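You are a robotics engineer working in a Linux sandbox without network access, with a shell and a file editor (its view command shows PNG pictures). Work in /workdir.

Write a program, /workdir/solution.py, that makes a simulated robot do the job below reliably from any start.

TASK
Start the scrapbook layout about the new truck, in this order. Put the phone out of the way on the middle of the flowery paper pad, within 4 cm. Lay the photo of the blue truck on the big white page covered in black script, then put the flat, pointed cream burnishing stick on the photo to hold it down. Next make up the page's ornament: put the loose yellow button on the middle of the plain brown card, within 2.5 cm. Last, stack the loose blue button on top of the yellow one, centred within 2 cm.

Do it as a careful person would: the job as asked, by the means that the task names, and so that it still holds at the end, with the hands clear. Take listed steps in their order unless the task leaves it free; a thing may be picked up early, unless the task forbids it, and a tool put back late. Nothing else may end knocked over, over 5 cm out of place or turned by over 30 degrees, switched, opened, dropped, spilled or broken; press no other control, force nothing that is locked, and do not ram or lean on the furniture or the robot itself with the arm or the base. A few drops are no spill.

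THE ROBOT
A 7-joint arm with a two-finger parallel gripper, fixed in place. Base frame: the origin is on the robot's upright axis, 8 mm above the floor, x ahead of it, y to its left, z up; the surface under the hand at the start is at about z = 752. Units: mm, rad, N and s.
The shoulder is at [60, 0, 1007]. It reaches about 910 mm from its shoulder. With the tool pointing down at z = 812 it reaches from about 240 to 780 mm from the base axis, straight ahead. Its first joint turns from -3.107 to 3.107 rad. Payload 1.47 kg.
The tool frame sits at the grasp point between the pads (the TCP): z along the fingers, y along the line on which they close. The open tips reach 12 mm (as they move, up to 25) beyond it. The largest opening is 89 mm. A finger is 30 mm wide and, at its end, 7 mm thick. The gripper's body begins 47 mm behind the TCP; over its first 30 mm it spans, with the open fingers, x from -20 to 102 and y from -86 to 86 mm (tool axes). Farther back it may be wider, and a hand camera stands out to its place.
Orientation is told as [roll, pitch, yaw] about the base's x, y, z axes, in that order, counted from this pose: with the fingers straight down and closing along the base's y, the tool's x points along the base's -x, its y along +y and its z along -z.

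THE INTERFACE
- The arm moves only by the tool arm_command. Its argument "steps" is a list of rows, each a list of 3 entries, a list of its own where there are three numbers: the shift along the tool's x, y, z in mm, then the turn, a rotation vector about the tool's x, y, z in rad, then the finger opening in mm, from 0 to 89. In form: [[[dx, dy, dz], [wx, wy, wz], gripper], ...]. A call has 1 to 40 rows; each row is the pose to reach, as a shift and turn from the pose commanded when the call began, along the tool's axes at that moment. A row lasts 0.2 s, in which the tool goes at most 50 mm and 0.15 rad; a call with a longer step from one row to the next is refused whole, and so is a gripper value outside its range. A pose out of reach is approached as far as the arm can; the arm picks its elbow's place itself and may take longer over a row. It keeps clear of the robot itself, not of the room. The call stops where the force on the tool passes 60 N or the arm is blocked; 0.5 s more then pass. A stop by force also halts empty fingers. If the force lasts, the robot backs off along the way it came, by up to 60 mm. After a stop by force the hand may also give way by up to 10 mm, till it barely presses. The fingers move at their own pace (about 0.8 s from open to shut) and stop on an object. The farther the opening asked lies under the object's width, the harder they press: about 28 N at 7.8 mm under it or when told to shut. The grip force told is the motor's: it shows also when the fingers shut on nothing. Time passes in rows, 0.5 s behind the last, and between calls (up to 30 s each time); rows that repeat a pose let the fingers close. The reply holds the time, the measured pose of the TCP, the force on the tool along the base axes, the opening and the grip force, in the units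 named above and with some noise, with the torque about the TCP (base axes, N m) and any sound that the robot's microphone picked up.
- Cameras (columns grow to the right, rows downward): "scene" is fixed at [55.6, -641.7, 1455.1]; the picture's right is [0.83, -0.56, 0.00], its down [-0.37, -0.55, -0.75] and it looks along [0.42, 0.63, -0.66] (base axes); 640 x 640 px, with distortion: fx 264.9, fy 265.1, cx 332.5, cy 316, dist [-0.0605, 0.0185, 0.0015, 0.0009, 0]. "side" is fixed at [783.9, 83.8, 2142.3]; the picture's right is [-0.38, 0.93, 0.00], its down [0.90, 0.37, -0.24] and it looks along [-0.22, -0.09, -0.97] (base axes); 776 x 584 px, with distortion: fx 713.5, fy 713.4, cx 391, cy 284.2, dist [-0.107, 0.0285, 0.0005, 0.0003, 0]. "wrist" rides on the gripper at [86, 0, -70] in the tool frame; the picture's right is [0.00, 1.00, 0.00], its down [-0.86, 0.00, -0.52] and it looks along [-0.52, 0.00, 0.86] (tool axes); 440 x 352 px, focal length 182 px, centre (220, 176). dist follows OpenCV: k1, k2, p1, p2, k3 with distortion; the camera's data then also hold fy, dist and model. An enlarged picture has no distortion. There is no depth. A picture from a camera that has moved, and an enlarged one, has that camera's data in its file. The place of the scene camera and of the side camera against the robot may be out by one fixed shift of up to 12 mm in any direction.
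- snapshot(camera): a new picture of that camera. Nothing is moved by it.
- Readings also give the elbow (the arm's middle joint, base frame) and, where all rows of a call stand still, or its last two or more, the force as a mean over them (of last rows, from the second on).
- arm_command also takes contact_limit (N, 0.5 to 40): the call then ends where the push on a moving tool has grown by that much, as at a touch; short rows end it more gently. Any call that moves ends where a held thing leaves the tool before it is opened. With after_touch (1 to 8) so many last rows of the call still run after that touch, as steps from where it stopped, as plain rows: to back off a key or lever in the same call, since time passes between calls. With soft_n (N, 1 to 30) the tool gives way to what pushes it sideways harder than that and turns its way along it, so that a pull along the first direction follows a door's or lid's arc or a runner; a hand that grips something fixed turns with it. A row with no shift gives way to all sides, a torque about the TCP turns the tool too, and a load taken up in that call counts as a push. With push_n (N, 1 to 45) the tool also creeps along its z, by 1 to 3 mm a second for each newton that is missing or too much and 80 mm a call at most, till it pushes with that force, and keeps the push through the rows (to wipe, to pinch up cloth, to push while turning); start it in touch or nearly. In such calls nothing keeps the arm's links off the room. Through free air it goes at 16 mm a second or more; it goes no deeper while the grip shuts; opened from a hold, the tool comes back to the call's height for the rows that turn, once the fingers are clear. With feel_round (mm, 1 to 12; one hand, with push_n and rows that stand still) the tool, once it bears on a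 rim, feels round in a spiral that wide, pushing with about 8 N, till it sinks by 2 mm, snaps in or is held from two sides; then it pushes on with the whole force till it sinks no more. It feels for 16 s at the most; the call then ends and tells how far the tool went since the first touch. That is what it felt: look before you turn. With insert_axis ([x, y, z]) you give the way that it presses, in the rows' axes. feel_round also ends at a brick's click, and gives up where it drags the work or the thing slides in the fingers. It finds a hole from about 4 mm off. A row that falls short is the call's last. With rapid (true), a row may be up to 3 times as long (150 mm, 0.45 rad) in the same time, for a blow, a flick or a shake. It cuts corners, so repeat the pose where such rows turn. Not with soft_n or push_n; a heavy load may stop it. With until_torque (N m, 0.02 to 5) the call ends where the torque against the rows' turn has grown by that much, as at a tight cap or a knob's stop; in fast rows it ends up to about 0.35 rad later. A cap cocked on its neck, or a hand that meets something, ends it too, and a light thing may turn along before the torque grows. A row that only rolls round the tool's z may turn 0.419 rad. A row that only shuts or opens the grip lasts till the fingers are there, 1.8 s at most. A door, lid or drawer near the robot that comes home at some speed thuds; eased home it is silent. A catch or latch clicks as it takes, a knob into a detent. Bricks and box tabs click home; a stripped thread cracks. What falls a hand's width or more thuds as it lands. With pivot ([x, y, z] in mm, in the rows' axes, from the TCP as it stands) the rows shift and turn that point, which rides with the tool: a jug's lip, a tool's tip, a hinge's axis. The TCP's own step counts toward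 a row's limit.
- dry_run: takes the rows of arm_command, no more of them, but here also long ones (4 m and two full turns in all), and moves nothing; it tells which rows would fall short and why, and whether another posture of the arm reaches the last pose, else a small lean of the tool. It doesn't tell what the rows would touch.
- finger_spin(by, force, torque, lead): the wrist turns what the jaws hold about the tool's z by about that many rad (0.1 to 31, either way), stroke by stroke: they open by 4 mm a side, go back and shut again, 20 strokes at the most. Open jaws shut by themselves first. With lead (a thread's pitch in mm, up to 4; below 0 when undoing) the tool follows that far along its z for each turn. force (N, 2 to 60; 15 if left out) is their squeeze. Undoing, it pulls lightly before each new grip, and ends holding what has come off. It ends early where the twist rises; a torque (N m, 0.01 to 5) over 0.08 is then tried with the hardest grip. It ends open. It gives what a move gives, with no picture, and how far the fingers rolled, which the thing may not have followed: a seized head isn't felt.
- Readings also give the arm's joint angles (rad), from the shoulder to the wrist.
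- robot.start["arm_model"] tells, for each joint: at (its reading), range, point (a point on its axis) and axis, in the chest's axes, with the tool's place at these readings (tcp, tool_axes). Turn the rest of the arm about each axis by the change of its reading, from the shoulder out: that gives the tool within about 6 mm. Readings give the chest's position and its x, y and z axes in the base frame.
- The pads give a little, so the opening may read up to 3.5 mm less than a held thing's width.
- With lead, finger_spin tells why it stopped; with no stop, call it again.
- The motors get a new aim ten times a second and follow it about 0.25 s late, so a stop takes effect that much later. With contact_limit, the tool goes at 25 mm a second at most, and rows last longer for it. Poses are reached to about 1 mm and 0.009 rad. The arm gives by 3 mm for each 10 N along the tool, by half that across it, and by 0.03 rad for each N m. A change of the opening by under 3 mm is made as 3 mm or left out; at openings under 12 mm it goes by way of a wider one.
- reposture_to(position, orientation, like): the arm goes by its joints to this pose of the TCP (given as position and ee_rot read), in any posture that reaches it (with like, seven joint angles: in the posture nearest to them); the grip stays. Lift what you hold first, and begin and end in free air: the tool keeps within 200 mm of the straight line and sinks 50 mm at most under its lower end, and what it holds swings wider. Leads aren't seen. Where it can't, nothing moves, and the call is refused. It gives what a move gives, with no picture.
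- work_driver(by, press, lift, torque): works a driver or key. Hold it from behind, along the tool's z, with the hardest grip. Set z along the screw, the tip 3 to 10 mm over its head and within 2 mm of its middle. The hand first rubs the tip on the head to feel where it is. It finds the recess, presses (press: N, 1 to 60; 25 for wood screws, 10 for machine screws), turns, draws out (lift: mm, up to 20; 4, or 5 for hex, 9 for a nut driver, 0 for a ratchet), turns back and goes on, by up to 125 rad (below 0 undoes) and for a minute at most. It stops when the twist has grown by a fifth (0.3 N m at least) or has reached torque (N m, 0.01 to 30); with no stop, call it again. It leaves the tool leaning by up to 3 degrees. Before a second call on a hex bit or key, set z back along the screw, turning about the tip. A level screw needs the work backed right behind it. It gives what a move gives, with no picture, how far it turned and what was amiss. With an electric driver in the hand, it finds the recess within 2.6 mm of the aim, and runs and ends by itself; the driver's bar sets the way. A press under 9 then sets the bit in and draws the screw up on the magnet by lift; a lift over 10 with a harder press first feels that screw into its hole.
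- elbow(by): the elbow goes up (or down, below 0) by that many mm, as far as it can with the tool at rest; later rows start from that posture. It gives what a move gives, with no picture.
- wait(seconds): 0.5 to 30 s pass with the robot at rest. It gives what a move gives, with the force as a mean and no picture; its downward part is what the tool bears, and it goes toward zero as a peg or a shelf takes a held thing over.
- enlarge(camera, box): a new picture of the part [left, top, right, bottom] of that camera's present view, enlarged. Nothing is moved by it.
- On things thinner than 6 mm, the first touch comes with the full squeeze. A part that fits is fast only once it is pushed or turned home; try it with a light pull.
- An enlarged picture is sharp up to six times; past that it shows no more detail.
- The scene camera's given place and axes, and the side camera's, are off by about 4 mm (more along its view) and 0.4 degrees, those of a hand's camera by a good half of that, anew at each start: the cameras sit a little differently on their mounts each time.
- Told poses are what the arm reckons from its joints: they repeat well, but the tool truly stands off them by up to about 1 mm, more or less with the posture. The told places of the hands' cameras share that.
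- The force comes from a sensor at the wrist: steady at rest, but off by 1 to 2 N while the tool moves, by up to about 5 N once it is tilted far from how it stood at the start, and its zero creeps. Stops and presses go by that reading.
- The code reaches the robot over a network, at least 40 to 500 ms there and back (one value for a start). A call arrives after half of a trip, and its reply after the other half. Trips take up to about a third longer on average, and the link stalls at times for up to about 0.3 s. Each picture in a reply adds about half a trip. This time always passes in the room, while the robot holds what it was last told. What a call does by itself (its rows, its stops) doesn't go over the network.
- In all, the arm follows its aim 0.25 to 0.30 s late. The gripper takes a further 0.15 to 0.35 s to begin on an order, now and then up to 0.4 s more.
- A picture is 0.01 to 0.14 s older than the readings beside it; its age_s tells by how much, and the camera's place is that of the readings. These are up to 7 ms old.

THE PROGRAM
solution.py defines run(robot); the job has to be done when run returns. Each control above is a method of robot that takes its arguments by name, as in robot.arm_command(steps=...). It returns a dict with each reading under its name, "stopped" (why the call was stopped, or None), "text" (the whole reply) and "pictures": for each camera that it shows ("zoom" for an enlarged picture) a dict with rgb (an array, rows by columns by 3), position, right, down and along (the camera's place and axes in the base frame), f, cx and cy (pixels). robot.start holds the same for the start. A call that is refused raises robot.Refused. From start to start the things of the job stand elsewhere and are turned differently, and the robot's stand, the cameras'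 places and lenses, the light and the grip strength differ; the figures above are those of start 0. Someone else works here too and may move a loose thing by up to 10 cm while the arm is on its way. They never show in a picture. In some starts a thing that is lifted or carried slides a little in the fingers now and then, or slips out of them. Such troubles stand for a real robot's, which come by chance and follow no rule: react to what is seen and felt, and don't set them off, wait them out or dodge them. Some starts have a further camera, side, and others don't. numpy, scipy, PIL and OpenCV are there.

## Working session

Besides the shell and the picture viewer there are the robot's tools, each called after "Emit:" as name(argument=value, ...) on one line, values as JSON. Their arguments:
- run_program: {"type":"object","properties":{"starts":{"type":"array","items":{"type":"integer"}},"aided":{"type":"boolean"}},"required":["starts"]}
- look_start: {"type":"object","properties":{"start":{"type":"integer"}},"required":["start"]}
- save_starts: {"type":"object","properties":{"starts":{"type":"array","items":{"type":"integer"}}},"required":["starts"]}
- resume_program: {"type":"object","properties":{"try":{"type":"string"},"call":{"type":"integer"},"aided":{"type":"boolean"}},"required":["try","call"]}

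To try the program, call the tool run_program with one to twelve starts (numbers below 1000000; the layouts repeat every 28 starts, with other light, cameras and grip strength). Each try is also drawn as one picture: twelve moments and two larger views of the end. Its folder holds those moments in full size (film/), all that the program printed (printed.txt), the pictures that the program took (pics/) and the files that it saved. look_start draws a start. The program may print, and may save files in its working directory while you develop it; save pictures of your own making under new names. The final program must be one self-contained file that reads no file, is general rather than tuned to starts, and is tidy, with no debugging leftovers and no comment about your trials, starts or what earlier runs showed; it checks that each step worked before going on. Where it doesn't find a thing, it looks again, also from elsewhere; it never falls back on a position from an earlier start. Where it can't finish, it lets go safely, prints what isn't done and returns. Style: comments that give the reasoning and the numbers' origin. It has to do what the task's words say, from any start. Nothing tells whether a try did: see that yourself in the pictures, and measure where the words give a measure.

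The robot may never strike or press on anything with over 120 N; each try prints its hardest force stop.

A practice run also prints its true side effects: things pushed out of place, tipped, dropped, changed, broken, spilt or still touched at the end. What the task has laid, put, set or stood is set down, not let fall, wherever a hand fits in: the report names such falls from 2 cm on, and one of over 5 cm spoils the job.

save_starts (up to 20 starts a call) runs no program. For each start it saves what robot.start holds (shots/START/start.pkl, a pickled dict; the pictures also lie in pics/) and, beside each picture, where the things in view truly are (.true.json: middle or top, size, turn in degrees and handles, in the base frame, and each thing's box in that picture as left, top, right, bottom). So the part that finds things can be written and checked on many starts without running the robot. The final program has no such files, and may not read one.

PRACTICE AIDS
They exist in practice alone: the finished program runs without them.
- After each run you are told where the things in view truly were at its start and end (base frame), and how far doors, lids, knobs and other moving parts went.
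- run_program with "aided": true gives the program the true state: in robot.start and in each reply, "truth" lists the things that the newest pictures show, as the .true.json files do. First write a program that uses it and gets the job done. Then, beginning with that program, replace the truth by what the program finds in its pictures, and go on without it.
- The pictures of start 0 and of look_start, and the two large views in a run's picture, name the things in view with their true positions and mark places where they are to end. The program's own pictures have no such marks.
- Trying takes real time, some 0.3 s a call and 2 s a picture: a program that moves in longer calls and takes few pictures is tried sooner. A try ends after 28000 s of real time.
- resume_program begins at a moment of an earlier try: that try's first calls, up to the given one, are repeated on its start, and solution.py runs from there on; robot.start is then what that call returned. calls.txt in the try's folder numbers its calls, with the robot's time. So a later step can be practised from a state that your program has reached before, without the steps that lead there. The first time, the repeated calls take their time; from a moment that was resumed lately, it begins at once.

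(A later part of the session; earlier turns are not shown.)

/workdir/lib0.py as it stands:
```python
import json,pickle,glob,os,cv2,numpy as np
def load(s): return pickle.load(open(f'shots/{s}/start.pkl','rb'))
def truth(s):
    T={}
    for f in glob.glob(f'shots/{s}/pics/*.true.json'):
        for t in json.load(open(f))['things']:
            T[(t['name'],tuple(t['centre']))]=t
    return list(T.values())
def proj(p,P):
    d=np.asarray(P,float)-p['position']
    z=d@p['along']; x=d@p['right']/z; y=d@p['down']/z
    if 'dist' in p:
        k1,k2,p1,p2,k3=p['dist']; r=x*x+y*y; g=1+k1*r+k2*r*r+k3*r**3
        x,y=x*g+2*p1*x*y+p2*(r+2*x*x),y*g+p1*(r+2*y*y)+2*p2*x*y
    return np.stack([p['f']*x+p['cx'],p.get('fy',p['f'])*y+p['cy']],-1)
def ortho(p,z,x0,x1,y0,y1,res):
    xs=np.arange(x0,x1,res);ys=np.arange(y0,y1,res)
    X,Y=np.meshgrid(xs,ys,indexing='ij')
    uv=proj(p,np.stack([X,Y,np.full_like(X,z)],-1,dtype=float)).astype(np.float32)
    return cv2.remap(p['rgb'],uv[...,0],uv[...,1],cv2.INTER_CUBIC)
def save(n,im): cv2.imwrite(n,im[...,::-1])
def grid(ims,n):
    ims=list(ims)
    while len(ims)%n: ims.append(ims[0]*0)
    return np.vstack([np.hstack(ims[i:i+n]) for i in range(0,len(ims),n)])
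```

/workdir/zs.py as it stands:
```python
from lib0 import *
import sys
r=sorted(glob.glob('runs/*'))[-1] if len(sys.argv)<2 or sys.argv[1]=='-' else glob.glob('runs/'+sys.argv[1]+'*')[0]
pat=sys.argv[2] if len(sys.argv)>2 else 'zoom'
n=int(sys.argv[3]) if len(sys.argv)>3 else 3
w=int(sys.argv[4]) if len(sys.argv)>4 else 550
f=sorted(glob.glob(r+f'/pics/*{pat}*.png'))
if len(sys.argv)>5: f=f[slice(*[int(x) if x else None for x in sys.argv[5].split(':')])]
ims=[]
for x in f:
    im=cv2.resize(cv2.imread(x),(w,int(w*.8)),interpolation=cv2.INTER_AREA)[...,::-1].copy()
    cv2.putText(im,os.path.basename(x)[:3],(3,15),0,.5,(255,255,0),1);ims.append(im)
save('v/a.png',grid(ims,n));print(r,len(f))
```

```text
truly, at the end (base frame, mm): phone middle [590.0, -215.0, 774.0], turned -98.0 degrees; paper pad middle [771.0, 231.0, 772.0], turned -94.0 degrees; truck photo middle [503.0, 75.0, 780.0], its own corners [[432.0, 133.0, 779.0], [422.0, 32.0, 779.0], [574.0, 17.0, 779.0], [584.0, 118.0, 779.0]], 100% lying open; script scrapbook page middle [514.0, -168.0, 769.0], its own corners [[373.0, -6.0, 769.0], [352.0, -310.0, 769.0], [656.0, -330.0, 769.0], [677.0, -26.0, 769.0]], 100% lying open; paper burnisher middle [431.0, 156.0, 771.0], turned -2.0 degrees; button middle [670.0, 33.0, 770.0], turned -94.0 degrees; kraft card middle [419.0, 292.0, 769.0], its own corners [[369.0, 331.0, 769.0], [367.0, 255.0, 769.0], [469.0, 253.0, 769.0], [470.0, 329.0, 769.0]], 100% lying open; button middle [665.0, 103.0, 770.0], turned -94.0 degrees; coffee mug middle [578.0, -475.0, 815.0], turned -98.0 degrees; journaling pen middle [754.0, -295.0, 773.0], turned -91.0 degrees; stamp cleaning pad lid middle [793.0, -137.0, 780.0], turned -94.0 degrees; pencil middle [782.0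, -307.0, 772.0], turned -95.0 degrees; stamp cleaning pad middle [793.0, -137.0, 774.0], turned -94.0 degrees; cream paper strip middle [457.0, -528.0, 781.0], its own corners [[383.0, -511.0, 781.0], [381.0, -528.0, 781.0], [532.0, -545.0, 781.0], [534.0, -529.0, 781.0]], 100% lying open; stylus middle [812.0, -299.0, 772.0], turned -93.0 degrees; yellow honeycomb tag middle [402.0, -528.0, 782.0], its own corners [[400.0, -511.0, 781.0], [391.0, -544.0, 783.0], [407.0, -547.0, 783.0], [409.0, -512.0, 781.0]], 100% lying open
Traceback (most recent call last):
  File "solution.py", line 179, in run
    snap('survey')
    ~~~~^^^^^^^^^^
  File "solution.py", line 167, in snap
    def snap(tag): keep(tag,robot.snapshot(camera='wrist'),'wrist')
                   ~~~~^^^^^^^^^^^^^^^^^^^^^^^^^^^^^^^^^^^^^^^^^^^^
  File "solution.py", line 165, in keep
    D.append(dict(tag=tag,pic=p,truth=o['truth'],pos=o['position'],rot=o['ee_rot'],g=o['gripper_width']))
                                                     ~^^^^^^^^^^^^
KeyError: 'position'

start 7: the program crashed; ended at 6 s after 3 calls; force stops 0; side effects: none; picture: runs/007_start7/film.png
truly, at the start (base frame, mm): phone middle [624.0, 88.0, 764.0], turned 157.0 degrees; paper pad middle [565.0, 641.0, 762.0], turned -143.0 degrees; truck photo middle [385.0, 308.0, 770.0], its own corners [[294.0, 298.0, 769.0], [359.0, 220.0, 769.0], [476.0, 317.0, 769.0], [412.0, 395.0, 769.0]], 100% lying open; script scrapbook page middle [566.0, 144.0, 759.0], its own corners [[351.0, 159.0, 759.0], [551.0, -71.0, 759.0], [781.0, 130.0, 759.0], [580.0, 359.0, 759.0]], 100% lying open; paper burnisher middle [292.0, 173.0, 761.0], turned -33.0 degrees; button middle [471.0, 348.0, 760.0], turned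 -96.0 degrees; kraft card middle [172.0, 401.0, 759.0], its own corners [[109.0, 393.0, 759.0], [162.0, 338.0, 759.0], [235.0, 409.0, 759.0], [183.0, 464.0, 759.0]], 100% lying open; button middle [450.0, 435.0, 760.0], turned -79.0 degrees
truly, at the end (base frame, mm): phone middle [624.0, 88.0, 764.0], turned 157.0 degrees; paper pad middle [565.0, 641.0, 762.0], turned -143.0 degrees; truck photo middle [385.0, 308.0, 770.0], its own corners [[294.0, 298.0, 769.0], [359.0, 220.0, 769.0], [476.0, 317.0, 769.0], [412.0, 395.0, 769.0]], 100% lying open; script scrapbook page middle [566.0, 144.0, 759.0], its own corners [[351.0, 159.0, 759.0], [551.0, -71.0, 759.0], [781.0, 130.0, 759.0], [580.0, 359.0, 759.0]], 100% lying open; paper burnisher middle [292.0, 173.0, 761.0], turned -33.0 degrees; button middle [471.0, 348.0, 760.0], turned -96.0 degrees; kraft card middle [172.0, 401.0, 759.0], its own corners [[109.0, 393.0, 759.0], [162.0, 338.0, 759.0], [235.0, 409.0, 759.0], [183.0, 464.0, 759.0]], 100% lying open; button middle [450.0, 435.0, 760.0], turned -79.0 degrees; long white offcut middle [584.0, -256.0, 757.0], its own corners [[525.0, -203.0, 757.0], [635.0, -316.0, 757.0], [642.0, -310.0, 757.0], [532.0, -196.0, 757.0]], 100% lying open; sage flowered scrap middle [698.0, -251.0, 770.0], its own corners [[674.0, -249.0, 769.0], [692.0, -275.0, 769.0], [721.0, -254.0, 770.0], [703.0, -228.0, 770.0]], 100% lying open; narrow paper strip middle [717.0, -219.0, 771.0], its own corners [[672.0, -241.0, 770.0], [676.0, -248.0, 770.0], [762.0, -197.0, 771.0], [758.0, -190.0, 771.0]], 100% lying open; floral die cut middle [726.0, -214.0, 772.0], its own corners [[707.0, -202.0, 772.0], [730.0, -237.0, 772.0], [746.0, -226.0, 772.0], [723.0, -191.0, 773.0]],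 100% lying open; kraft paper strip middle [733.0, -273.0, 772.0], its own corners [[706.0, -246.0, 773.0], [751.0, -306.0, 772.0], [760.0, -299.0, 772.0], [715.0, -239.0, 773.0]], 100% lying open; white paper tab middle [729.0, -285.0, 771.0], its own corners [[713.0, -290.0, 771.0], [721.0, -299.0, 771.0], [744.0, -281.0, 771.0], [737.0, -271.0, 772.0]], 100% lying open; scrap bin middle [561.0, -323.0, 723.0], turned -49.0 degrees; yellow honeycomb tag middle [741.0, -190.0, 772.0], its own corners [[728.0, -179.0, 771.0], [744.0, -209.0, 772.0], [758.0, -199.0, 772.0], [735.0, -173.0, 771.0]], 100% lying open
Traceback (most recent call last):
  File "solution.py", line 179, in run
    snap('survey')
    ~~~~^^^^^^^^^^
  File "solution.py", line 167, in snap
    def snap(tag): keep(tag,robot.snapshot(camera='wrist'),'wrist')
                   ~~~~^^^^^^^^^^^^^^^^^^^^^^^^^^^^^^^^^^^^^^^^^^^^
  File "solution.py", line 165, in keep
    D.append(dict(tag=tag,pic=p,truth=o['truth'],pos=o['position'],rot=o['ee_rot'],g=o['gripper_width']))
                                                     ~^^^^^^^^^^^^
KeyError: 'position'

start 8: the program crashed; ended at 6 s after 3 calls; force stops 0; side effects: none; picture: runs/007_start8/film.png
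truly, at the start (base frame, mm): phone middle [545.0, -184.0, 766.0], turned -77.0 degrees; paper pad middle [651.0, 228.0, 763.0], turned -171.0 degrees; truck photo middle [417.0, 50.0, 771.0], its own corners [[337.0, 94.0, 771.0], [345.0, -7.0, 771.0], [497.0, 5.0, 771.0], [489.0, 106.0, 771.0]], 100% lying open; script scrapbook page middle [470.0, -188.0, 760.0], its own corners [[302.0, -52.0, 760.0], [335.0, -356.0, 760.0], [638.0, -323.0, 760.0], [606.0, -20.0, 760.0]], 100% lying open; paper burnisher middle [283.0, 38.0, 763.0], turned 14.0 degrees; button middle [496.0, 48.0, 762.0], turned -41.0 degrees; kraft card middle [296.0, 249.0, 760.0], its own corners [[240.0, 278.0, 760.0], [252.0, 203.0, 760.0], [352.0, 219.0, 760.0], [341.0, 294.0, 760.0]], 100% lying open; button middle [481.0, 106.0, 762.0], turned 156.0 degrees; teal ink pad lid middle [730.0, -15.0, 771.0], turned -84.0 degrees; teal ink pad middle [730.0, -15.0, 766.0], turned -84.0 degrees; stamp cleaning pad lid middle [739.0, -109.0, 771.0], turned -84.0 degrees; black ink pad lid middle [720.0, 80.0, 771.0], turned -84.0 degrees; stamp cleaning pad middle [739.0, -109.0, 766.0], turned -84.0 degrees; black ink pad middle [720.0, 80.0, 766.0], turned -84.0 degrees; pink dotted paper middle [462.0, 234.0, 761.0], its own corners [[371.0, 293.0, 761.0], [402.0, 144.0, 761.0], [552.0, 175.0, 761.0], [521.0, 324.0, 761.0]], 100% lying open; green sprig paper middle [467.0, 242.0, 760.0], its own corners [[382.0, 309.0, 760.0], [400.0, 158.0, 760.0], [551.0, 176.0, 760.0], [533.0, 327.0, 760.0]], 100% lying open
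truly, at the end (base frame, mm): phone middle [545.0, -184.0, 766.0], turned -77.0 degrees; paper pad middle [651.0, 228.0, 763.0], turned -171.0 degrees; truck photo middle [417.0, 50.0, 771.0], its own corners [[337.0, 94.0, 771.0], [345.0, -7.0, 771.0], [497.0, 5.0, 771.0], [489.0, 106.0, 771.0]], 100% lying open; script scrapbook page middle [470.0, -188.0, 760.0], its own corners [[302.0, -52.0, 760.0], [335.0, -356.0, 760.0], [638.0, -323.0, 760.0], [606.0, -20.0, 760.0]], 100% lying open; paper burnisher middle [283.0, 38.0, 763.0], turned 14.0 degrees; button middle [496.0, 48.0, 762.0], turned -41.0 degrees; kraft card middle [296.0, 249.0, 760.0], its own corners [[240.0, 278.0, 760.0], [252.0, 203.0, 760.0], [352.0, 219.0, 760.0], [341.0, 294.0, 760.0]], 100% lying open; button middle [481.0, 106.0, 762.0], turned 156.0 degrees; journaling pen middle [728.0, -271.0, 764.0], turned -81.0 degrees; coffee mug middle [586.0, -479.0, 806.0], turned -88.0 degrees; stamp cleaning pad lid middle [739.0, -109.0, 771.0], turned -84.0 degrees; pencil middle [758.0, -278.0, 763.0], turned -85.0 degrees; stylus middle [786.0, -265.0, 764.0], turned -83.0 degrees; teal ink pad lid middle [730.0, -15.0, 771.0], turned -84.0 degrees; cream paper strip middle [476.0, -553.0, 772.0], its own corners [[400.0, -549.0, 772.0], [401.0, -565.0, 772.0], [553.0, -556.0, 772.0], [552.0, -540.0, 772.0]], 100% lying open
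Traceback (most recent call last):
  File "solution.py", line 179, in run
    snap('survey')
    ~~~~^^^^^^^^^^
  File "solution.py", line 167, in snap
    def snap(tag): keep(tag,robot.snapshot(camera='wrist'),'wrist')
                   ~~~~^^^^^^^^^^^^^^^^^^^^^^^^^^^^^^^^^^^^^^^^^^^^
  File "solution.py", line 165, in keep
    D.append(dict(tag=tag,pic=p,truth=o['truth'],pos=o['position'],rot=o['ee_rot'],g=o['gripper_width']))
                                                     ~^^^^^^^^^^^^
KeyError: 'position'

start 14: the program crashed; ended at 5 s after 3 calls; force stops 0; side effects: none; picture: runs/007_start14/film.png
truly, at the start (base frame, mm): phone middle [522.0, -241.0, 758.0], turned -56.0 degrees; paper pad middle [747.0, 287.0, 756.0], turned -87.0 degrees; truck photo middle [499.0, 100.0, 764.0], its own corners [[422.0, 150.0, 763.0], [424.0, 48.0, 763.0], [576.0, 51.0, 763.0], [574.0, 153.0, 763.0]], 100% lying open; script scrapbook page middle [539.0, -140.0, 753.0], its own corners [[379.0, 5.0, 753.0], [395.0, -299.0, 753.0], [699.0, -284.0, 753.0], [684.0, 20.0, 753.0]], 100% lying open; paper burnisher middle [390.0, 47.0, 755.0], turned 14.0 degrees; button middle [704.0, -49.0, 754.0], turned 1.0 degrees; kraft card middle [390.0, 306.0, 753.0], its own corners [[336.0, 339.0, 753.0], [343.0, 263.0, 753.0], [444.0, 273.0, 753.0], [437.0, 349.0, 753.0]], 100% lying open; button middle [782.0, 178.0, 754.0], turned 83.0 degrees; pink dotted paper middle [554.0, 282.0, 754.0], its own corners [[467.0, 346.0, 754.0], [490.0, 195.0, 753.0], [641.0, 218.0, 754.0], [618.0, 369.0, 754.0]], 100% lying open; green sprig paper middle [560.0, 290.0, 753.0], its own corners [[479.0, 362.0, 753.0], [488.0, 210.0, 753.0], [640.0, 219.0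, 753.0], [631.0, 371.0, 753.0]], 100% lying open; yellow check paper middle [565.0, 299.0, 753.0], its own corners [[491.0, 377.0, 753.0], [487.0, 224.0, 753.0], [640.0, 221.0, 753.0], [643.0, 373.0, 753.0]], 100% lying open; road trip stamp middle [332.0, 479.0, 765.0], turned -80.0 degrees; embossing crank middle [572.0, 473.0, 876.0], turned to 0.0 degrees (shut 0.0, open 1440.0)
truly, at the end (base frame, mm): phone middle [522.0, -241.0, 758.0], turned -56.0 degrees; paper pad middle [747.0, 287.0, 756.0], turned -87.0 degrees; truck photo middle [499.0, 100.0, 764.0], its own corners [[422.0, 150.0, 763.0], [424.0, 48.0, 763.0], [576.0, 51.0, 763.0], [574.0, 153.0, 763.0]], 100% lying open; script scrapbook page middle [539.0, -140.0, 753.0], its own corners [[379.0, 5.0, 753.0], [395.0, -299.0, 753.0], [699.0, -284.0, 753.0], [684.0, 20.0, 753.0]], 100% lying open; paper burnisher middle [390.0, 47.0, 755.0], turned 14.0 degrees; button middle [704.0, -49.0, 754.0], turned 1.0 degrees; kraft card middle [390.0, 306.0, 753.0], its own corners [[336.0, 339.0, 753.0], [343.0, 263.0, 753.0], [444.0, 273.0, 753.0], [437.0, 349.0, 753.0]], 100% lying open; button middle [782.0, 178.0, 754.0], turned 83.0 degrees; coffee mug middle [639.0, -437.0, 799.0], turned -91.0 degrees; cream paper strip middle [526.0, -504.0, 765.0], its own corners [[449.0, -496.0, 765.0], [449.0, -513.0, 765.0], [602.0, -512.0, 765.0], [602.0, -495.0, 765.0]], 100% lying open; journaling pen middle [793.0, -237.0, 757.0], turned -84.0 degrees; yellow honeycomb tag middle [470.0, -511.0, 766.0], its own corners [[467.0, -493.0, 765.0], [461.0, -527.0, 767.0], [478.0, -528.0, 767.0], [476.0, -494.0, 765.0]], 100% lying open; floral die cut middle [444.0, -520.0, 766.0], its own corners [[436.0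, -499.0, 766.0], [432.0, -541.0, 766.0], [451.0, -542.0, 766.0], [455.0, -500.0, 767.0]], 100% lying open; narrow paper strip middle [433.0, -518.0, 765.0], its own corners [[384.0, -507.0, 764.0], [383.0, -516.0, 764.0], [482.0, -529.0, 765.0], [483.0, -520.0, 765.0]], 100% lying open; orange paper strip middle [467.0, -538.0, 767.0], its own corners [[420.0, -532.0, 767.0], [420.0, -543.0, 767.0], [515.0, -545.0, 766.0], [515.0, -534.0, 766.0]], 100% lying open; pencil middle [822.0, -245.0, 756.0], turned -88.0 degrees
truly, parts that move: embossing crank turns from 0 (shut) to 1440 (open) degrees: 0 at the start, 0 to 0 on the way, 0 at the end
Traceback (most recent call last):
  File "solution.py", line 179, in run
    snap('survey')
    ~~~~^^^^^^^^^^
  File "solution.py", line 167, in snap
    def snap(tag): keep(tag,robot.snapshot(camera='wrist'),'wrist')
                   ~~~~^^^^^^^^^^^^^^^^^^^^^^^^^^^^^^^^^^^^^^^^^^^^
  File "solution.py", line 165, in keep
    D.append(dict(tag=tag,pic=p,truth=o['truth'],pos=o['position'],rot=o['ee_rot'],g=o['gripper_width']))
                                                     ~^^^^^^^^^^^^
KeyError: 'position'

start 16: the program crashed; ended at 5 s after 3 calls; force stops 0; side effects: none; picture: runs/007_start16/film.png
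truly, at the start (base frame, mm): phone middle [492.0, 178.0, 760.0], turned 4.0 degrees; paper pad middle [435.0, 717.0, 757.0], turned -143.0 degrees; truck photo middle [371.0, 365.0, 765.0], its own corners [[283.0, 339.0, 764.0], [360.0, 274.0, 764.0], [459.0, 390.0, 764.0], [381.0, 456.0, 764.0]], 100% lying open; script scrapbook page middle [577.0, 236.0, 754.0], its own corners [[363.0, 212.0, 754.0], [602.0, 22.0, 754.0], [791.0, 260.0, 754.0], [553.0, 450.0, 754.0]], 100% lying open; paper burnisher middle [223.0, 324.0, 757.0], turned 35.0 degrees; button middle [584.0, 501.0, 755.0], turned 70.0 degrees; kraft card middle [144.0, 418.0, 754.0], its own corners [[84.0, 400.0, 754.0], [146.0, 355.0, 754.0], [205.0, 437.0, 754.0], [143.0, 482.0, 754.0]], 100% lying open; button middle [463.0, 547.0, 755.0], turned 41.0 degrees
truly, at the end (base frame, mm): phone middle [492.0, 178.0, 760.0], turned 4.0 degrees; paper pad middle [435.0, 717.0, 757.0], turned -143.0 degrees; truck photo middle [371.0, 365.0, 765.0], its own corners [[283.0, 339.0, 764.0], [360.0, 274.0, 764.0], [459.0, 390.0, 764.0], [381.0, 456.0, 764.0]], 100% lying open; script scrapbook page middle [577.0, 236.0, 754.0], its own corners [[363.0, 212.0, 754.0], [602.0, 22.0, 754.0], [791.0, 260.0, 754.0], [553.0, 450.0, 754.0]], 100% lying open; paper burnisher middle [223.0, 324.0, 757.0], turned 35.0 degrees; button middle [584.0, 501.0, 755.0], turned 70.0 degrees; kraft card middle [144.0, 418.0, 754.0], its own corners [[84.0, 400.0, 754.0], [146.0, 355.0, 754.0], [205.0, 437.0, 754.0], [143.0, 482.0, 754.0]], 100% lying open; button middle [463.0, 547.0, 755.0], turned 41.0 degrees; long white offcut middle [666.0, -155.0, 752.0], its own corners [[599.0, -113.0, 752.0], [728.0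, -204.0, 752.0], [733.0, -197.0, 752.0], [605.0, -105.0, 752.0]], 100% lying open; scrap bin middle [657.0, -224.0, 719.0], turned -39.0 degrees; short white offcut middle [609.0, -201.0, 690.0], its own corners [[593.0, -159.0, 690.0], [619.0, -245.0, 690.0], [625.0, -243.0, 690.0], [599.0, -157.0, 690.0]], 100% lying open; sage flowered scrap middle [778.0, -130.0, 765.0], its own corners [[754.0, -132.0, 764.0], [777.0, -154.0, 764.0], [802.0, -128.0, 766.0], [778.0, -106.0, 766.0]], 100% lying open; kraft offcut middle [679.0, -249.0, 690.0], its own corners [[642.0, -258.0, 690.0], [711.0, -270.0, 690.0], [716.0, -241.0, 690.0], [647.0, -228.0, 690.0]], 100% lying open; narrow paper strip middle [791.0, -94.0, 766.0], its own corners [[750.0, -124.0, 765.0], [756.0, -130.0, 765.0], [831.0, -65.0, 767.0], [826.0, -58.0, 767.0]], 100% lying open; white paper tab middle [815.0, -158.0, 767.0], its own corners [[800.0, -165.0, 766.0], [809.0, -173.0, 766.0], [829.0, -150.0, 767.0], [820.0, -142.0, 767.0]], 100% lying open; kraft paper strip middle [816.0, -144.0, 768.0], its own corners [[785.0, -123.0, 768.0], [840.0, -174.0, 767.0], [848.0, -166.0, 767.0], [793.0, -114.0, 768.0]], 100% lying open
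Traceback (most recent call last):
  File "solution.py", line 179, in run
    snap('survey')
    ~~~~^^^^^^^^^^
  File "solution.py", line 167, in snap
    def snap(tag): keep(tag,robot.snapshot(camera='wrist'),'wrist')
                   ~~~~^^^^^^^^^^^^^^^^^^^^^^^^^^^^^^^^^^^^^^^^^^^^
  File "solution.py", line 165, in keep
    D.append(dict(tag=tag,pic=p,truth=o['truth'],pos=o['position'],rot=o['ee_rot'],g=o['gripper_width']))
                                                     ~^^^^^^^^^^^^
KeyError: 'position'

start 19: the program crashed; ended at 6 s after 3 calls; force stops 0; side effects: none; picture: runs/007_start19/film.png
truly, at the start (base frame, mm): phone middle [341.0, -73.0, 772.0], turned 8.0 degrees; paper pad middle [707.0, 369.0, 769.0], turned -149.0 degrees; truck photo middle [425.0, 166.0, 777.0], its own corners [[345.0, 210.0, 777.0], [354.0, 109.0, 777.0], [506.0, 122.0, 777.0], [497.0, 224.0, 777.0]], 100% lying open; script scrapbook page middle [481.0, -71.0, 766.0], its own corners [[312.0, 63.0, 766.0], [347.0, -240.0, 766.0], [650.0, -204.0, 766.0], [615.0, 98.0, 766.0]], 100% lying open; paper burnisher middle [414.0, 99.0, 769.0], turned 12.0 degrees; button middle [551.0, 123.0, 768.0], turned -97.0 degrees; kraft card middle [303.0, 364.0, 766.0], its own corners [[246.0, 393.0, 766.0], [259.0, 318.0, 766.0], [359.0, 335.0, 766.0], [347.0, 410.0, 766.0]], 100% lying open; button middle [361.0, 279.0, 768.0], turned 171.0 degrees; pink dotted paper middle [468.0, 351.0, 767.0], its own corners [[377.0, 409.0, 767.0], [410.0, 260.0, 767.0], [559.0, 293.0, 767.0], [526.0, 442.0, 767.0]], 100% lying open; green sprig paper middle [473.0, 360.0, 767.0], its own corners [[388.0, 426.0, 767.0], [407.0, 274.0, 767.0], [558.0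, 294.0, 767.0], [539.0, 445.0, 767.0]], 100% lying open; yellow check paper middle [478.0, 368.0, 766.0], its own corners [[399.0, 441.0, 766.0], [405.0, 289.0, 766.0], [557.0, 295.0, 766.0], [551.0, 448.0, 766.0]], 100% lying open; embossing crank middle [474.0, 543.0, 889.0], turned to 0.0 degrees (shut 0.0, open 1440.0); blank gift tag middle [563.0, 509.0, 766.0], its own corners [[589.0, 534.0, 766.0], [521.0, 526.0, 766.0], [526.0, 482.0, 766.0], [594.0, 489.0, 766.0]], 100% lying open; paper pad's cover middle [706.0, 370.0, 772.0], turned to -0.0 degrees (shut 0.0, open 180.0); teal dotted pad sheet middle [706.0, 370.0, 770.0], its own corners [[734.0, 474.0, 770.0], [602.0, 396.0, 770.0], [679.0, 266.0, 770.0], [810.0, 343.0, 771.0]], 100% lying open; black ink pad lid middle [728.0, 200.0, 777.0], turned -84.0 degrees
truly, at the end (base frame, mm): phone middle [341.0, -73.0, 772.0], turned 8.0 degrees; paper pad middle [707.0, 369.0, 769.0], turned -149.0 degrees; truck photo middle [425.0, 166.0, 777.0], its own corners [[345.0, 210.0, 777.0], [354.0, 109.0, 777.0], [506.0, 122.0, 777.0], [497.0, 224.0, 777.0]], 100% lying open; script scrapbook page middle [481.0, -71.0, 766.0], its own corners [[312.0, 63.0, 766.0], [347.0, -240.0, 766.0], [650.0, -204.0, 766.0], [615.0, 98.0, 766.0]], 100% lying open; paper burnisher middle [414.0, 99.0, 769.0], turned 12.0 degrees; button middle [551.0, 123.0, 768.0], turned -97.0 degrees; kraft card middle [303.0, 364.0, 766.0], its own corners [[246.0, 393.0, 766.0], [259.0, 318.0, 766.0], [359.0, 335.0, 766.0], [347.0, 410.0, 766.0]], 100% lying open; button middle [361.0, 279.0, 768.0], turned 171.0 degrees; coffee mug middle [600.0, -361.0, 813.0], turned -87.0 degrees; cream paper strip middle [491.0, -435.0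, 779.0], its own corners [[414.0, -432.0, 779.0], [416.0, -449.0, 779.0], [568.0, -438.0, 779.0], [567.0, -422.0, 778.0]], 100% lying open; yellow honeycomb tag middle [436.0, -445.0, 779.0], its own corners [[432.0, -429.0, 779.0], [428.0, -463.0, 780.0], [445.0, -462.0, 780.0], [441.0, -428.0, 779.0]], 100% lying open; journaling pen middle [740.0, -151.0, 770.0], turned -81.0 degrees; paper ticket middle [586.0, -457.0, 778.0], its own corners [[564.0, -451.0, 780.0], [566.0, -466.0, 780.0], [607.0, -463.0, 776.0], [606.0, -447.0, 776.0]], 100% lying open; floral die cut middle [410.0, -457.0, 780.0], its own corners [[401.0, -436.0, 780.0], [400.0, -478.0, 780.0], [419.0, -478.0, 780.0], [420.0, -436.0, 780.0]], 100% lying open; narrow paper strip middle [400.0, -455.0, 778.0], its own corners [[350.0, -448.0, 777.0], [350.0, -456.0, 777.0], [449.0, -463.0, 779.0], [450.0, -454.0, 779.0]], 100% lying open; gear lever photo middle [498.0, -485.0, 783.0], its own corners [[417.0, -442.0, 785.0], [427.0, -543.0, 781.0], [579.0, -528.0, 781.0], [569.0, -427.0, 785.0]], 100% lying open
truly, parts that move: embossing crank turns from 0 (shut) to 1440 (open) degrees: 0 at the start, 0 to 0 on the way, 0 at the end; paper pad's cover turns from 0 (shut) to 180 (open) degrees: -0 at the start, -0 to -0 on the way, -0 at the end
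Traceback (most recent call last):
  File "solution.py", line 179, in run
    snap('survey')
    ~~~~^^^^^^^^^^
  File "solution.py", line 167, in snap
    def snap(tag): keep(tag,robot.snapshot(camera='wrist'),'wrist')
                   ~~~~^^^^^^^^^^^^^^^^^^^^^^^^^^^^^^^^^^^^^^^^^^^^
  File "solution.py", line 165, in keep
    D.append(dict(tag=tag,pic=p,truth=o['truth'],pos=o['position'],rot=o['ee_rot'],g=o['gripper_width']))
                                                     ~^^^^^^^^^^^^
KeyError: 'position'

start 21: the program crashed; ended at 5 s after 3 calls; force stops 0; side effects: none; picture: runs/007_start21/film.png
truly, at the start (base frame, mm): phone middle [479.0, -369.0, 770.0], turned 56.0 degrees; paper pad middle [789.0, 92.0, 767.0], turned -1.0 degrees; truck photo middle [434.0, -5.0, 775.0], its own corners [[365.0, 55.0, 775.0], [351.0, -45.0, 775.0], [502.0, -66.0, 775.0], [516.0, 35.0, 775.0]], 100% lying open; script scrapbook page middle [436.0, -249.0, 764.0], its own corners [[301.0, -81.0, 764.0], [268.0, -384.0, 764.0], [572.0, -416.0, 764.0], [604.0, -113.0, 764.0]], 100% lying open; paper burnisher middle [318.0, 156.0, 767.0], turned -179.0 degrees; button middle [654.0, -184.0, 766.0], turned 150.0 degrees; kraft card middle [358.0, 215.0, 764.0], its own corners [[309.0, 256.0, 764.0], [305.0, 179.0, 764.0], [406.0, 173.0, 764.0], [411.0, 250.0, 764.0]], 100% lying open; button middle [665.0, -10.0, 766.0], turned 58.0 degrees; journaling pen middle [671.0, -384.0, 768.0], turned -93.0 degrees; coffee mug middle [488.0, -558.0, 810.0], turned -100.0 degrees; stamp cleaning pad lid middle [716.0, -228.0, 775.0], turned -96.0 degrees; stamp cleaning pad middle [716.0, -228.0, 770.0], turned -96.0 degrees; pencil middle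 [699.0, -397.0, 767.0], turned -97.0 degrees; stylus middle [729.0, -391.0, 768.0], turned -95.0 degrees; teal ink pad lid middle [726.0, -134.0, 775.0], turned -96.0 degrees; teal ink pad middle [726.0, -134.0, 770.0], turned -96.0 degrees
truly, at the end (base frame, mm): phone middle [479.0, -369.0, 770.0], turned 56.0 degrees; paper pad middle [789.0, 92.0, 767.0], turned -1.0 degrees; truck photo middle [434.0, -5.0, 775.0], its own corners [[365.0, 55.0, 775.0], [351.0, -45.0, 775.0], [502.0, -66.0, 775.0], [516.0, 35.0, 775.0]], 100% lying open; script scrapbook page middle [436.0, -249.0, 764.0], its own corners [[301.0, -81.0, 764.0], [268.0, -384.0, 764.0], [572.0, -416.0, 764.0], [604.0, -113.0, 764.0]], 100% lying open; paper burnisher middle [318.0, 156.0, 767.0], turned -179.0 degrees; button middle [654.0, -184.0, 766.0], turned 150.0 degrees; kraft card middle [358.0, 215.0, 764.0], its own corners [[309.0, 256.0, 764.0], [305.0, 179.0, 764.0], [406.0, 173.0, 764.0], [411.0, 250.0, 764.0]], 100% lying open; button middle [665.0, -10.0, 766.0], turned 58.0 degrees; stamp cleaning pad lid middle [716.0, -228.0, 775.0], turned -96.0 degrees; teal ink pad lid middle [726.0, -134.0, 775.0], turned -96.0 degrees; journaling pen middle [671.0, -384.0, 768.0], turned -93.0 degrees; pencil middle [699.0, -397.0, 767.0], turned -97.0 degrees; black ink pad lid middle [737.0, -39.0, 775.0], turned -96.0 degrees; stylus middle [729.0, -391.0, 768.0], turned -95.0 degrees; black ink pad middle [737.0, -39.0, 770.0], turned -96.0 degrees; coffee mug middle [488.0, -558.0, 810.0], turned -100.0 degrees
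Traceback (most recent call last):
  File "solution.py", line 179, in run
    snap('survey')
    ~~~~^^^^^^^^^^
  File "solution.py", line 167, in snap
    def snap(tag): keep(tag,robot.snapshot(camera='wrist'),'wrist')
                   ~~~~^^^^^^^^^^^^^^^^^^^^^^^^^^^^^^^^^^^^^^^^^^^^
  File "solution.py", line 165, in keep
    D.append(dict(tag=tag,pic=p,truth=o['truth'],pos=o['position'],rot=o['ee_rot'],g=o['gripper_width']))
                                                     ~^^^^^^^^^^^^
KeyError: 'position'

start 25: the program crashed; ended at 4 s after 3 calls; force stops 0; side effects: none; picture: runs/007_start25/film.png
truly, at the start (base frame, mm): phone middle [652.0, -365.0, 769.0], turned 3.0 degrees; paper pad middle [844.0, 114.0, 766.0], turned 174.0 degrees; truck photo middle [517.0, -5.0, 775.0], its own corners [[447.0, 54.0, 774.0], [436.0, -47.0, 774.0], [587.0, -64.0, 774.0], [598.0, 37.0, 774.0]], 100% lying open; script scrapbook page middle [526.0, -248.0, 763.0], its own corners [[386.0, -84.0, 763.0], [362.0, -388.0, 763.0], [666.0, -412.0, 763.0], [690.0, -108.0, 763.0]], 100% lying open; paper burnisher middle [374.0, 8.0, 766.0], turned -180.0 degrees; button middle [761.0, -123.0, 765.0], turned 68.0 degrees; kraft card middle [435.0, 213.0, 763.0], its own corners [[386.0, 253.0, 763.0], [383.0, 176.0, 763.0], [485.0, 173.0, 763.0], [487.0, 249.0, 763.0]], 100% lying open; button middle [708.0, 23.0, 765.0], turned -120.0 degrees; pink dotted paper middle [595.0, 168.0, 764.0], its own corners [[517.0, 243.0, 764.0], [520.0, 90.0, 764.0], [673.0, 93.0, 764.0], [670.0, 246.0, 764.0]], 100% lying open; green sprig paper middle [602.0, 176.0, 764.0], its own corners [[531.0, 257.0, 764.0], [520.0, 105.0, 764.0], [672.0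, 94.0, 764.0], [683.0, 246.0, 764.0]], 100% lying open; yellow check paper middle [608.0, 183.0, 763.0], its own corners [[545.0, 270.0, 763.0], [521.0, 119.0, 763.0], [672.0, 96.0, 763.0], [695.0, 247.0, 763.0]], 100% lying open; embossing crank middle [638.0, 355.0, 886.0], turned to 0.0 degrees (shut 0.0, open 1440.0); road trip stamp middle [400.0, 392.0, 776.0], turned -88.0 degrees
truly, at the end (base frame, mm): phone middle [652.0, -365.0, 769.0], turned 3.0 degrees; paper pad middle [844.0, 114.0, 766.0], turned 174.0 degrees; truck photo middle [517.0, -5.0, 775.0], its own corners [[447.0, 54.0, 774.0], [436.0, -47.0, 774.0], [587.0, -64.0, 774.0], [598.0, 37.0, 774.0]], 100% lying open; script scrapbook page middle [526.0, -248.0, 763.0], its own corners [[386.0, -84.0, 763.0], [362.0, -388.0, 763.0], [666.0, -412.0, 763.0], [690.0, -108.0, 763.0]], 100% lying open; paper burnisher middle [374.0, 8.0, 766.0], turned -180.0 degrees; button middle [761.0, -123.0, 765.0], turned 68.0 degrees; kraft card middle [435.0, 213.0, 763.0], its own corners [[386.0, 253.0, 763.0], [383.0, 176.0, 763.0], [485.0, 173.0, 763.0], [487.0, 249.0, 763.0]], 100% lying open; button middle [708.0, 23.0, 765.0], turned -120.0 degrees; stamp cleaning pad lid middle [805.0, -220.0, 775.0], turned -95.0 degrees; stamp cleaning pad middle [805.0, -220.0, 769.0], turned -95.0 degrees; journaling pen middle [764.0, -377.0, 767.0], turned -92.0 degrees; teal ink pad lid middle [813.0, -126.0, 775.0], turned -95.0 degrees; teal ink pad middle [813.0, -126.0, 769.0], turned -95.0 degrees; coffee mug middle [586.0, -556.0, 810.0], turned -98.0 degrees; pencil middle [792.0, -390.0, 767.0], turned -96.0 degrees
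truly, parts that move: embossing crank turns from 0 (shut) to 1440 (open) degrees: 0 at the start, 0 to 0 on the way, 0 at the end
Traceback (most recent call last):
  File "solution.py", line 179, in run
    snap('survey')
    ~~~~^^^^^^^^^^
  File "solution.py", line 167, in snap
    def snap(tag): keep(tag,robot.snapshot(camera='wrist'),'wrist')
                   ~~~~^^^^^^^^^^^^^^^^^^^^^^^^^^^^^^^^^^^^^^^^^^^^
  File "solution.py", line 165, in keep
    D.append(dict(tag=tag,pic=p,truth=o['truth'],pos=o['position'],rot=o['ee_rot'],g=o['gripper_width']))
                                                     ~^^^^^^^^^^^^
KeyError: 'position'

start 26: the program crashed; ended at 5 s after 3 calls; force stops 0; side effects: none; picture: runs/007_start26/film.png
truly, at the start (base frame, mm): phone middle [653.0, -440.0, 769.0], turned 74.0 degrees; paper pad middle [831.0, 116.0, 766.0], turned 46.0 degrees; truck photo middle [540.0, -34.0, 774.0], its own corners [[468.0, 23.0, 774.0], [460.0, -79.0, 774.0], [612.0, -90.0, 774.0], [620.0, 11.0, 774.0]], 100% lying open; script scrapbook page middle [556.0, -277.0, 763.0], its own corners [[411.0, -117.0, 763.0], [397.0, -422.0, 763.0], [701.0, -436.0, 763.0], [716.0, -132.0, 763.0]], 100% lying open; paper burnisher middle [429.0, 40.0, 766.0], turned 156.0 degrees; button middle [627.0, -98.0, 765.0], turned -71.0 degrees; kraft card middle [451.0, 181.0, 763.0], its own corners [[401.0, 219.0, 763.0], [400.0, 143.0, 763.0], [502.0, 143.0, 763.0], [502.0, 219.0, 763.0]], 100% lying open; button middle [758.0, -34.0, 765.0], turned 69.0 degrees; long white offcut middle [291.0, -577.0, 761.0], its own corners [[286.0, -498.0, 761.0], [287.0, -656.0, 761.0], [296.0, -656.0, 761.0], [295.0, -498.0, 761.0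]], 100% lying open; narrow paper strip middle [413.0, -643.0, 775.0], its own corners [[365.0, -627.0, 774.0], [363.0, -636.0, 774.0], [461.0, -658.0, 776.0], [463.0, -650.0, 776.0]], 100% lying open; yellow honeycomb tag middle [451.0, -639.0, 776.0], its own corners [[449.0, -622.0, 776.0], [440.0, -655.0, 777.0], [457.0, -657.0, 777.0], [458.0, -623.0, 776.0]], 100% lying open; floral die cut middle [423.0, -646.0, 777.0], its own corners [[418.0, -624.0, 777.0], [410.0, -665.0, 776.0], [429.0, -669.0, 777.0], [437.0, -627.0, 777.0]], 100% lying open; sage flowered scrap middle [376.0, -653.0, 774.0], its own corners [[361.0, -635.0, 773.0], [357.0, -667.0, 773.0], [392.0, -671.0, 775.0], [396.0, -640.0, 775.0]], 100% lying open; cream paper strip middle [506.0, -638.0, 775.0], its own corners [[431.0, -622.0, 775.0], [430.0, -639.0, 775.0], [581.0, -653.0, 775.0], [583.0, -637.0, 775.0]], 100% lying open; orange paper strip middle [445.0, -666.0, 777.0], its own corners [[399.0, -655.0, 778.0], [397.0, -666.0, 777.0], [492.0, -678.0, 777.0], [493.0, -667.0, 777.0]], 100% lying open; short white offcut middle [220.0, -558.0, 699.0], its own corners [[245.0, -520.0, 699.0], [191.0, -592.0, 699.0], [195.0, -595.0, 699.0], [250.0, -524.0, 699.0]], 100% lying open
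truly, at the end (base frame, mm): phone middle [653.0, -440.0, 769.0], turned 74.0 degrees; paper pad middle [831.0, 116.0, 766.0], turned 46.0 degrees; truck photo middle [540.0, -34.0, 774.0], its own corners [[468.0, 23.0, 774.0], [460.0, -79.0, 774.0], [612.0, -90.0, 774.0], [620.0, 11.0, 774.0]], 100% lying open; script scrapbook page middle [556.0, -277.0, 763.0], its own corners [[411.0, -117.0, 763.0], [397.0, -422.0, 763.0], [701.0, -436.0, 763.0], [716.0, -132.0, 763.0]], 100% lying open; paper burnisher middle [429.0, 40.0, 766.0], turned 156.0 degrees; button middle [627.0, -98.0, 765.0], turned -71.0 degrees; kraft card middle [451.0, 181.0, 763.0], its own corners [[401.0, 219.0, 763.0], [400.0, 143.0, 763.0], [502.0, 143.0, 763.0], [502.0, 219.0, 763.0]], 100% lying open; button middle [758.0, -34.0, 765.0], turned 69.0 degrees; stamp cleaning pad lid middle [834.0, -240.0, 774.0], turned -93.0 degrees; teal ink pad lid middle [839.0, -145.0, 774.0], turned -93.0 degrees
Traceback (most recent call last):
  File "solution.py", line 179, in run
    snap('survey')
    ~~~~^^^^^^^^^^
  File "solution.py", line 167, in snap
    def snap(tag): keep(tag,robot.snapshot(camera='wrist'),'wrist')
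                   ~~~~^^^^^^^^^^^^^^^^^^^^^^^^^^^^^^^^^^^^^^^^^^^^
  File "solution.py", line 165, in keep
    D.append(dict(tag=tag,pic=p,truth=o['truth'],pos=o['position'],rot=o['ee_rot'],g=o['gripper_width']))
                                                     ~^^^^^^^^^^^^
KeyError: 'position'

start 4: the program crashed; ended at 5 s after 3 calls; force stops 0; side effects: none; picture: runs/007_start4/film.png
truly, at the start (base frame, mm): phone middle [519.0, -215.0, 769.0], turned -95.0 degrees; paper pad middle [665.0, 138.0, 767.0], turned 98.0 degrees; truck photo middle [400.0, -5.0, 775.0], its own corners [[327.0, 50.0, 774.0], [321.0, -51.0, 774.0], [474.0, -60.0, 774.0], [479.0, 42.0, 774.0]], 100% lying open; script scrapbook page middle [421.0, -247.0, 764.0], its own corners [[274.0, -90.0, 764.0], [265.0, -395.0, 764.0], [569.0, -404.0, 764.0], [578.0, -99.0, 764.0]], 100% lying open; paper burnisher middle [278.0, -14.0, 766.0], turned -18.0 degrees; button middle [792.0, -117.0, 765.0], turned -91.0 degrees; kraft card middle [308.0, 209.0, 764.0], its own corners [[256.0, 246.0, 764.0], [258.0, 170.0, 764.0], [359.0, 171.0, 764.0], [358.0, 248.0, 764.0]], 100% lying open; button middle [775.0, 7.0, 765.0], turned 102.0 degrees; pink dotted paper middle [470.0, 172.0, 764.0], its own corners [[388.0, 243.0, 764.0], [399.0, 91.0, 764.0], [551.0, 101.0, 764.0], [540.0, 253.0, 764.0]], 100% lying open; teal ink pad lid middle [702.0, -110.0, 775.0], turned -92.0 degrees; black ink pad lid middle [705.0, -15.0, 775.0], turned -92.0 degrees; green sprig paper middle [476.0, 180.0, 764.0], its own corners [[401.0, 257.0, 764.0], [398.0, 105.0, 764.0], [551.0, 102.0, 764.0], [554.0, 255.0, 764.0]], 100% lying open; teal ink pad middle [702.0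, -110.0, 769.0], turned -92.0 degrees; yellow check paper middle [482.0, 188.0, 764.0], its own corners [[414.0, 271.0, 764.0], [399.0, 120.0, 764.0], [550.0, 104.0, 764.0], [566.0, 255.0, 764.0]], 100% lying open; stamp cleaning pad lid middle [699.0, -205.0, 775.0], turned -92.0 degrees; stamp cleaning pad middle [699.0, -205.0, 769.0], turned -92.0 degrees
truly, at the end (base frame, mm): phone middle [519.0, -215.0, 769.0], turned -95.0 degrees; paper pad middle [665.0, 138.0, 767.0], turned 98.0 degrees; truck photo middle [400.0, -5.0, 775.0], its own corners [[327.0, 50.0, 774.0], [321.0, -51.0, 774.0], [474.0, -60.0, 774.0], [479.0, 42.0, 774.0]], 100% lying open; script scrapbook page middle [421.0, -247.0, 764.0], its own corners [[274.0, -90.0, 764.0], [265.0, -395.0, 764.0], [569.0, -404.0, 764.0], [578.0, -99.0, 764.0]], 100% lying open; paper burnisher middle [278.0, -14.0, 766.0], turned -18.0 degrees; button middle [792.0, -117.0, 765.0], turned -91.0 degrees; kraft card middle [308.0, 209.0, 764.0], its own corners [[256.0, 246.0, 764.0], [258.0, 170.0, 764.0], [359.0, 171.0, 764.0], [358.0, 248.0, 764.0]], 100% lying open; button middle [775.0, 7.0, 765.0], turned 102.0 degrees; stamp cleaning pad lid middle [699.0, -205.0, 775.0], turned -92.0 degrees; teal ink pad lid middle [702.0, -110.0, 775.0], turned -92.0 degrees; journaling pen middle [666.0, -364.0, 767.0], turned -89.0 degrees; pencil middle [695.0, -375.0, 767.0], turned -93.0 degrees; stylus middle [724.0, -366.0, 767.0], turned -91.0 degrees; black ink pad lid middle [705.0, -15.0, 775.0], turned -92.0 degrees; coffee mug middle [497.0, -551.0, 810.0], turned -96.0 degrees
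Traceback (most recent call last):
  File "solution.py", line 179, in run
    snap('survey')
    ~~~~^^^^^^^^^^
  File "solution.py", line 167, in snap
    def snap(tag): keep(tag,robot.snapshot(camera='wrist'),'wrist')
                   ~~~~^^^^^^^^^^^^^^^^^^^^^^^^^^^^^^^^^^^^^^^^^^^^
  File "solution.py", line 165, in keep
    D.append(dict(tag=tag,pic=p,truth=o['truth'],pos=o['position'],rot=o['ee_rot'],g=o['gripper_width']))
                                                     ~^^^^^^^^^^^^
KeyError: 'position'
```

```bash
cd /workdir; rm -rf runs/007_*; sed -i "s/pos=o\['position'\],rot=o\['ee_rot'\],g=o\['gripper_width'\]/pos=a.reply['position'],rot=a.reply['ee_rot'],g=a.width/" solution.py; cp solution.py collect.py
```

```text
(no output)
```

Emit:
run_program(starts=[8], aided=true)

```text
start 8: the program ran to its end; ended at 69 s after 47 calls; force stops 0; side effects: none; picture: runs/008_start8/film.png
truly, at the start (base frame, mm): phone middle [545.0, -184.0, 766.0], turned -77.0 degrees; paper pad middle [651.0, 228.0, 763.0], turned -171.0 degrees; truck photo middle [417.0, 50.0, 771.0], its own corners [[337.0, 94.0, 771.0], [345.0, -7.0, 771.0], [497.0, 5.0, 771.0], [489.0, 106.0, 771.0]], 100% lying open; script scrapbook page middle [470.0, -188.0, 760.0], its own corners [[302.0, -52.0, 760.0], [335.0, -356.0, 760.0], [638.0, -323.0, 760.0], [606.0, -20.0, 760.0]], 100% lying open; paper burnisher middle [283.0, 38.0, 763.0], turned 14.0 degrees; button middle [496.0, 48.0, 762.0], turned -41.0 degrees; kraft card middle [296.0, 249.0, 760.0], its own corners [[240.0, 278.0, 760.0], [252.0, 203.0, 760.0], [352.0, 219.0, 760.0], [341.0, 294.0, 760.0]], 100% lying open; button middle [481.0, 106.0, 762.0], turned 156.0 degrees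; teal ink pad lid middle [730.0, -15.0, 771.0], turned -84.0 degrees; teal ink pad middle [730.0, -15.0, 766.0], turned -84.0 degrees; stamp cleaning pad lid middle [739.0, -109.0, 771.0], turned -84.0 degrees; black ink pad lid middle [720.0, 80.0, 771.0], turned -84.0 degrees; stamp cleaning pad middle [739.0, -109.0, 766.0], turned -84.0 degrees; black ink pad middle [720.0, 80.0, 766.0], turned -84.0 degrees; pink dotted paper middle [462.0, 234.0, 761.0], its own corners [[371.0, 293.0, 761.0], [402.0, 144.0, 761.0], [552.0, 175.0, 761.0], [521.0, 324.0, 761.0]], 100% lying open; green sprig paper middle [467.0, 242.0, 760.0], its own corners [[382.0, 309.0, 760.0], [400.0, 158.0, 760.0], [551.0, 176.0, 760.0], [533.0, 327.0, 760.0]], 100% lying open
truly, at the end (base frame, mm): phone middle [545.0, -184.0, 766.0], turned -77.0 degrees; paper pad middle [651.0, 228.0, 763.0], turned -171.0 degrees; truck photo middle [417.0, 50.0, 771.0], its own corners [[337.0, 94.0, 771.0], [345.0, -7.0, 771.0], [497.0, 5.0, 771.0], [489.0, 106.0, 771.0]], 100% lying open; script scrapbook page middle [470.0, -188.0, 760.0], its own corners [[302.0, -52.0, 760.0], [335.0, -356.0, 760.0], [638.0, -323.0, 760.0], [606.0, -20.0, 760.0]], 100% lying open; paper burnisher middle [283.0, 38.0, 763.0], turned 14.0 degrees; button middle [496.0, 48.0, 762.0], turned -41.0 degrees; kraft card middle [296.0, 249.0, 760.0], its own corners [[240.0, 278.0, 760.0], [252.0, 203.0, 760.0], [352.0, 219.0, 760.0], [341.0, 294.0, 760.0]], 100% lying open; button middle [481.0, 106.0, 762.0], turned 156.0 degrees; paper pad's cover middle [651.0, 230.0, 766.0], turned to -0.0 degrees (shut 0.0, open 180.0); punch lever middle [676.0, 397.0, 797.0], turned to -0.0 degrees (shut 0.0, open 12.0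); black ink pad lid middle [720.0, 80.0, 771.0], turned -84.0 degrees; black ink pad middle [720.0, 80.0, 766.0], turned -84.0 degrees; tag punch middle [668.0, 396.0, 775.0], turned -84.0 degrees; yellow check paper middle [472.0, 251.0, 760.0], its own corners [[393.0, 325.0, 760.0], [398.0, 173.0, 760.0], [550.0, 177.0, 760.0], [546.0, 329.0, 760.0]], 100% lying open; green sprig paper middle [467.0, 242.0, 760.0], its own corners [[382.0, 309.0, 760.0], [400.0, 158.0, 760.0], [551.0, 176.0, 760.0], [533.0, 327.0, 760.0]], 100% lying open; blank gift tag middle [558.0, 390.0, 760.0], its own corners [[585.0, 416.0, 760.0], [516.0, 409.0, 760.0], [521.0, 364.0, 760.0], [589.0, 371.0, 760.0]], 100% lying open
truly, parts that move: paper pad's cover turns from 0 (shut) to 180 (open) degrees: -0 at the start, -0 to -0 on the way, -0 at the end; embossing crank turns from 0 (shut) to 1440 (open) degrees: 0 at the start, 0 to 0 on the way, 0 at the end; punch lever turns from 0 (shut) to 12 (open) degrees: -0 at the start, -0 to -0 on the way, -0 at the end; embossing folder's lid turns from 0 (shut) to 110 (open) degrees: -0 at the start, -0 to -0 on the way, -0 at the end; embossing folder slides from 0 (shut) to 200 (open) mm: 0 at the start, 0 to 0 on the way, 0 at the end; phone side key slides from 0 (shut) to 1 (open) mm: -0 at the start, -0 to -0 on the way, -0 at the end; volume down key slides from 0 (shut) to 1 (open) mm: -0 at the start, -0 to -0 on the way, -0 at the end; volume up key slides from 0 (shut) to 1 (open) mm: -0 at the start, -0 to -0 on the way, -0 at the end
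[0.236, 0.599, 0.199, 1.257, -0.124, 1.299, 0.068]
```

```bash
cd /workdir; python3 zs.py - '[mt].pn' 5 350 2>/dev/null; python3 - <<'E'
from lib0 import *
r=sorted(glob.glob('runs/*'))[-1]
d=pickle.load(open(r+'/data.pkl','rb'))
save('v/a.png',grid([cv2.resize(cv2.imdecode(x['pic']['rgb'],1),(350,280),interpolation=cv2.INTER_AREA) for x in d['D']],5))
print(os.listdir(r+'/pics')[:10])
E
```

```text
['021_zoom.png', '024_zoom.json', '016_wrist.json', '000_scene.png', '004_wrist.json', '043_zoom.json', '009_wrist.png', '000_wrist.json', '048_wrist.json', '000_scene.json']
```

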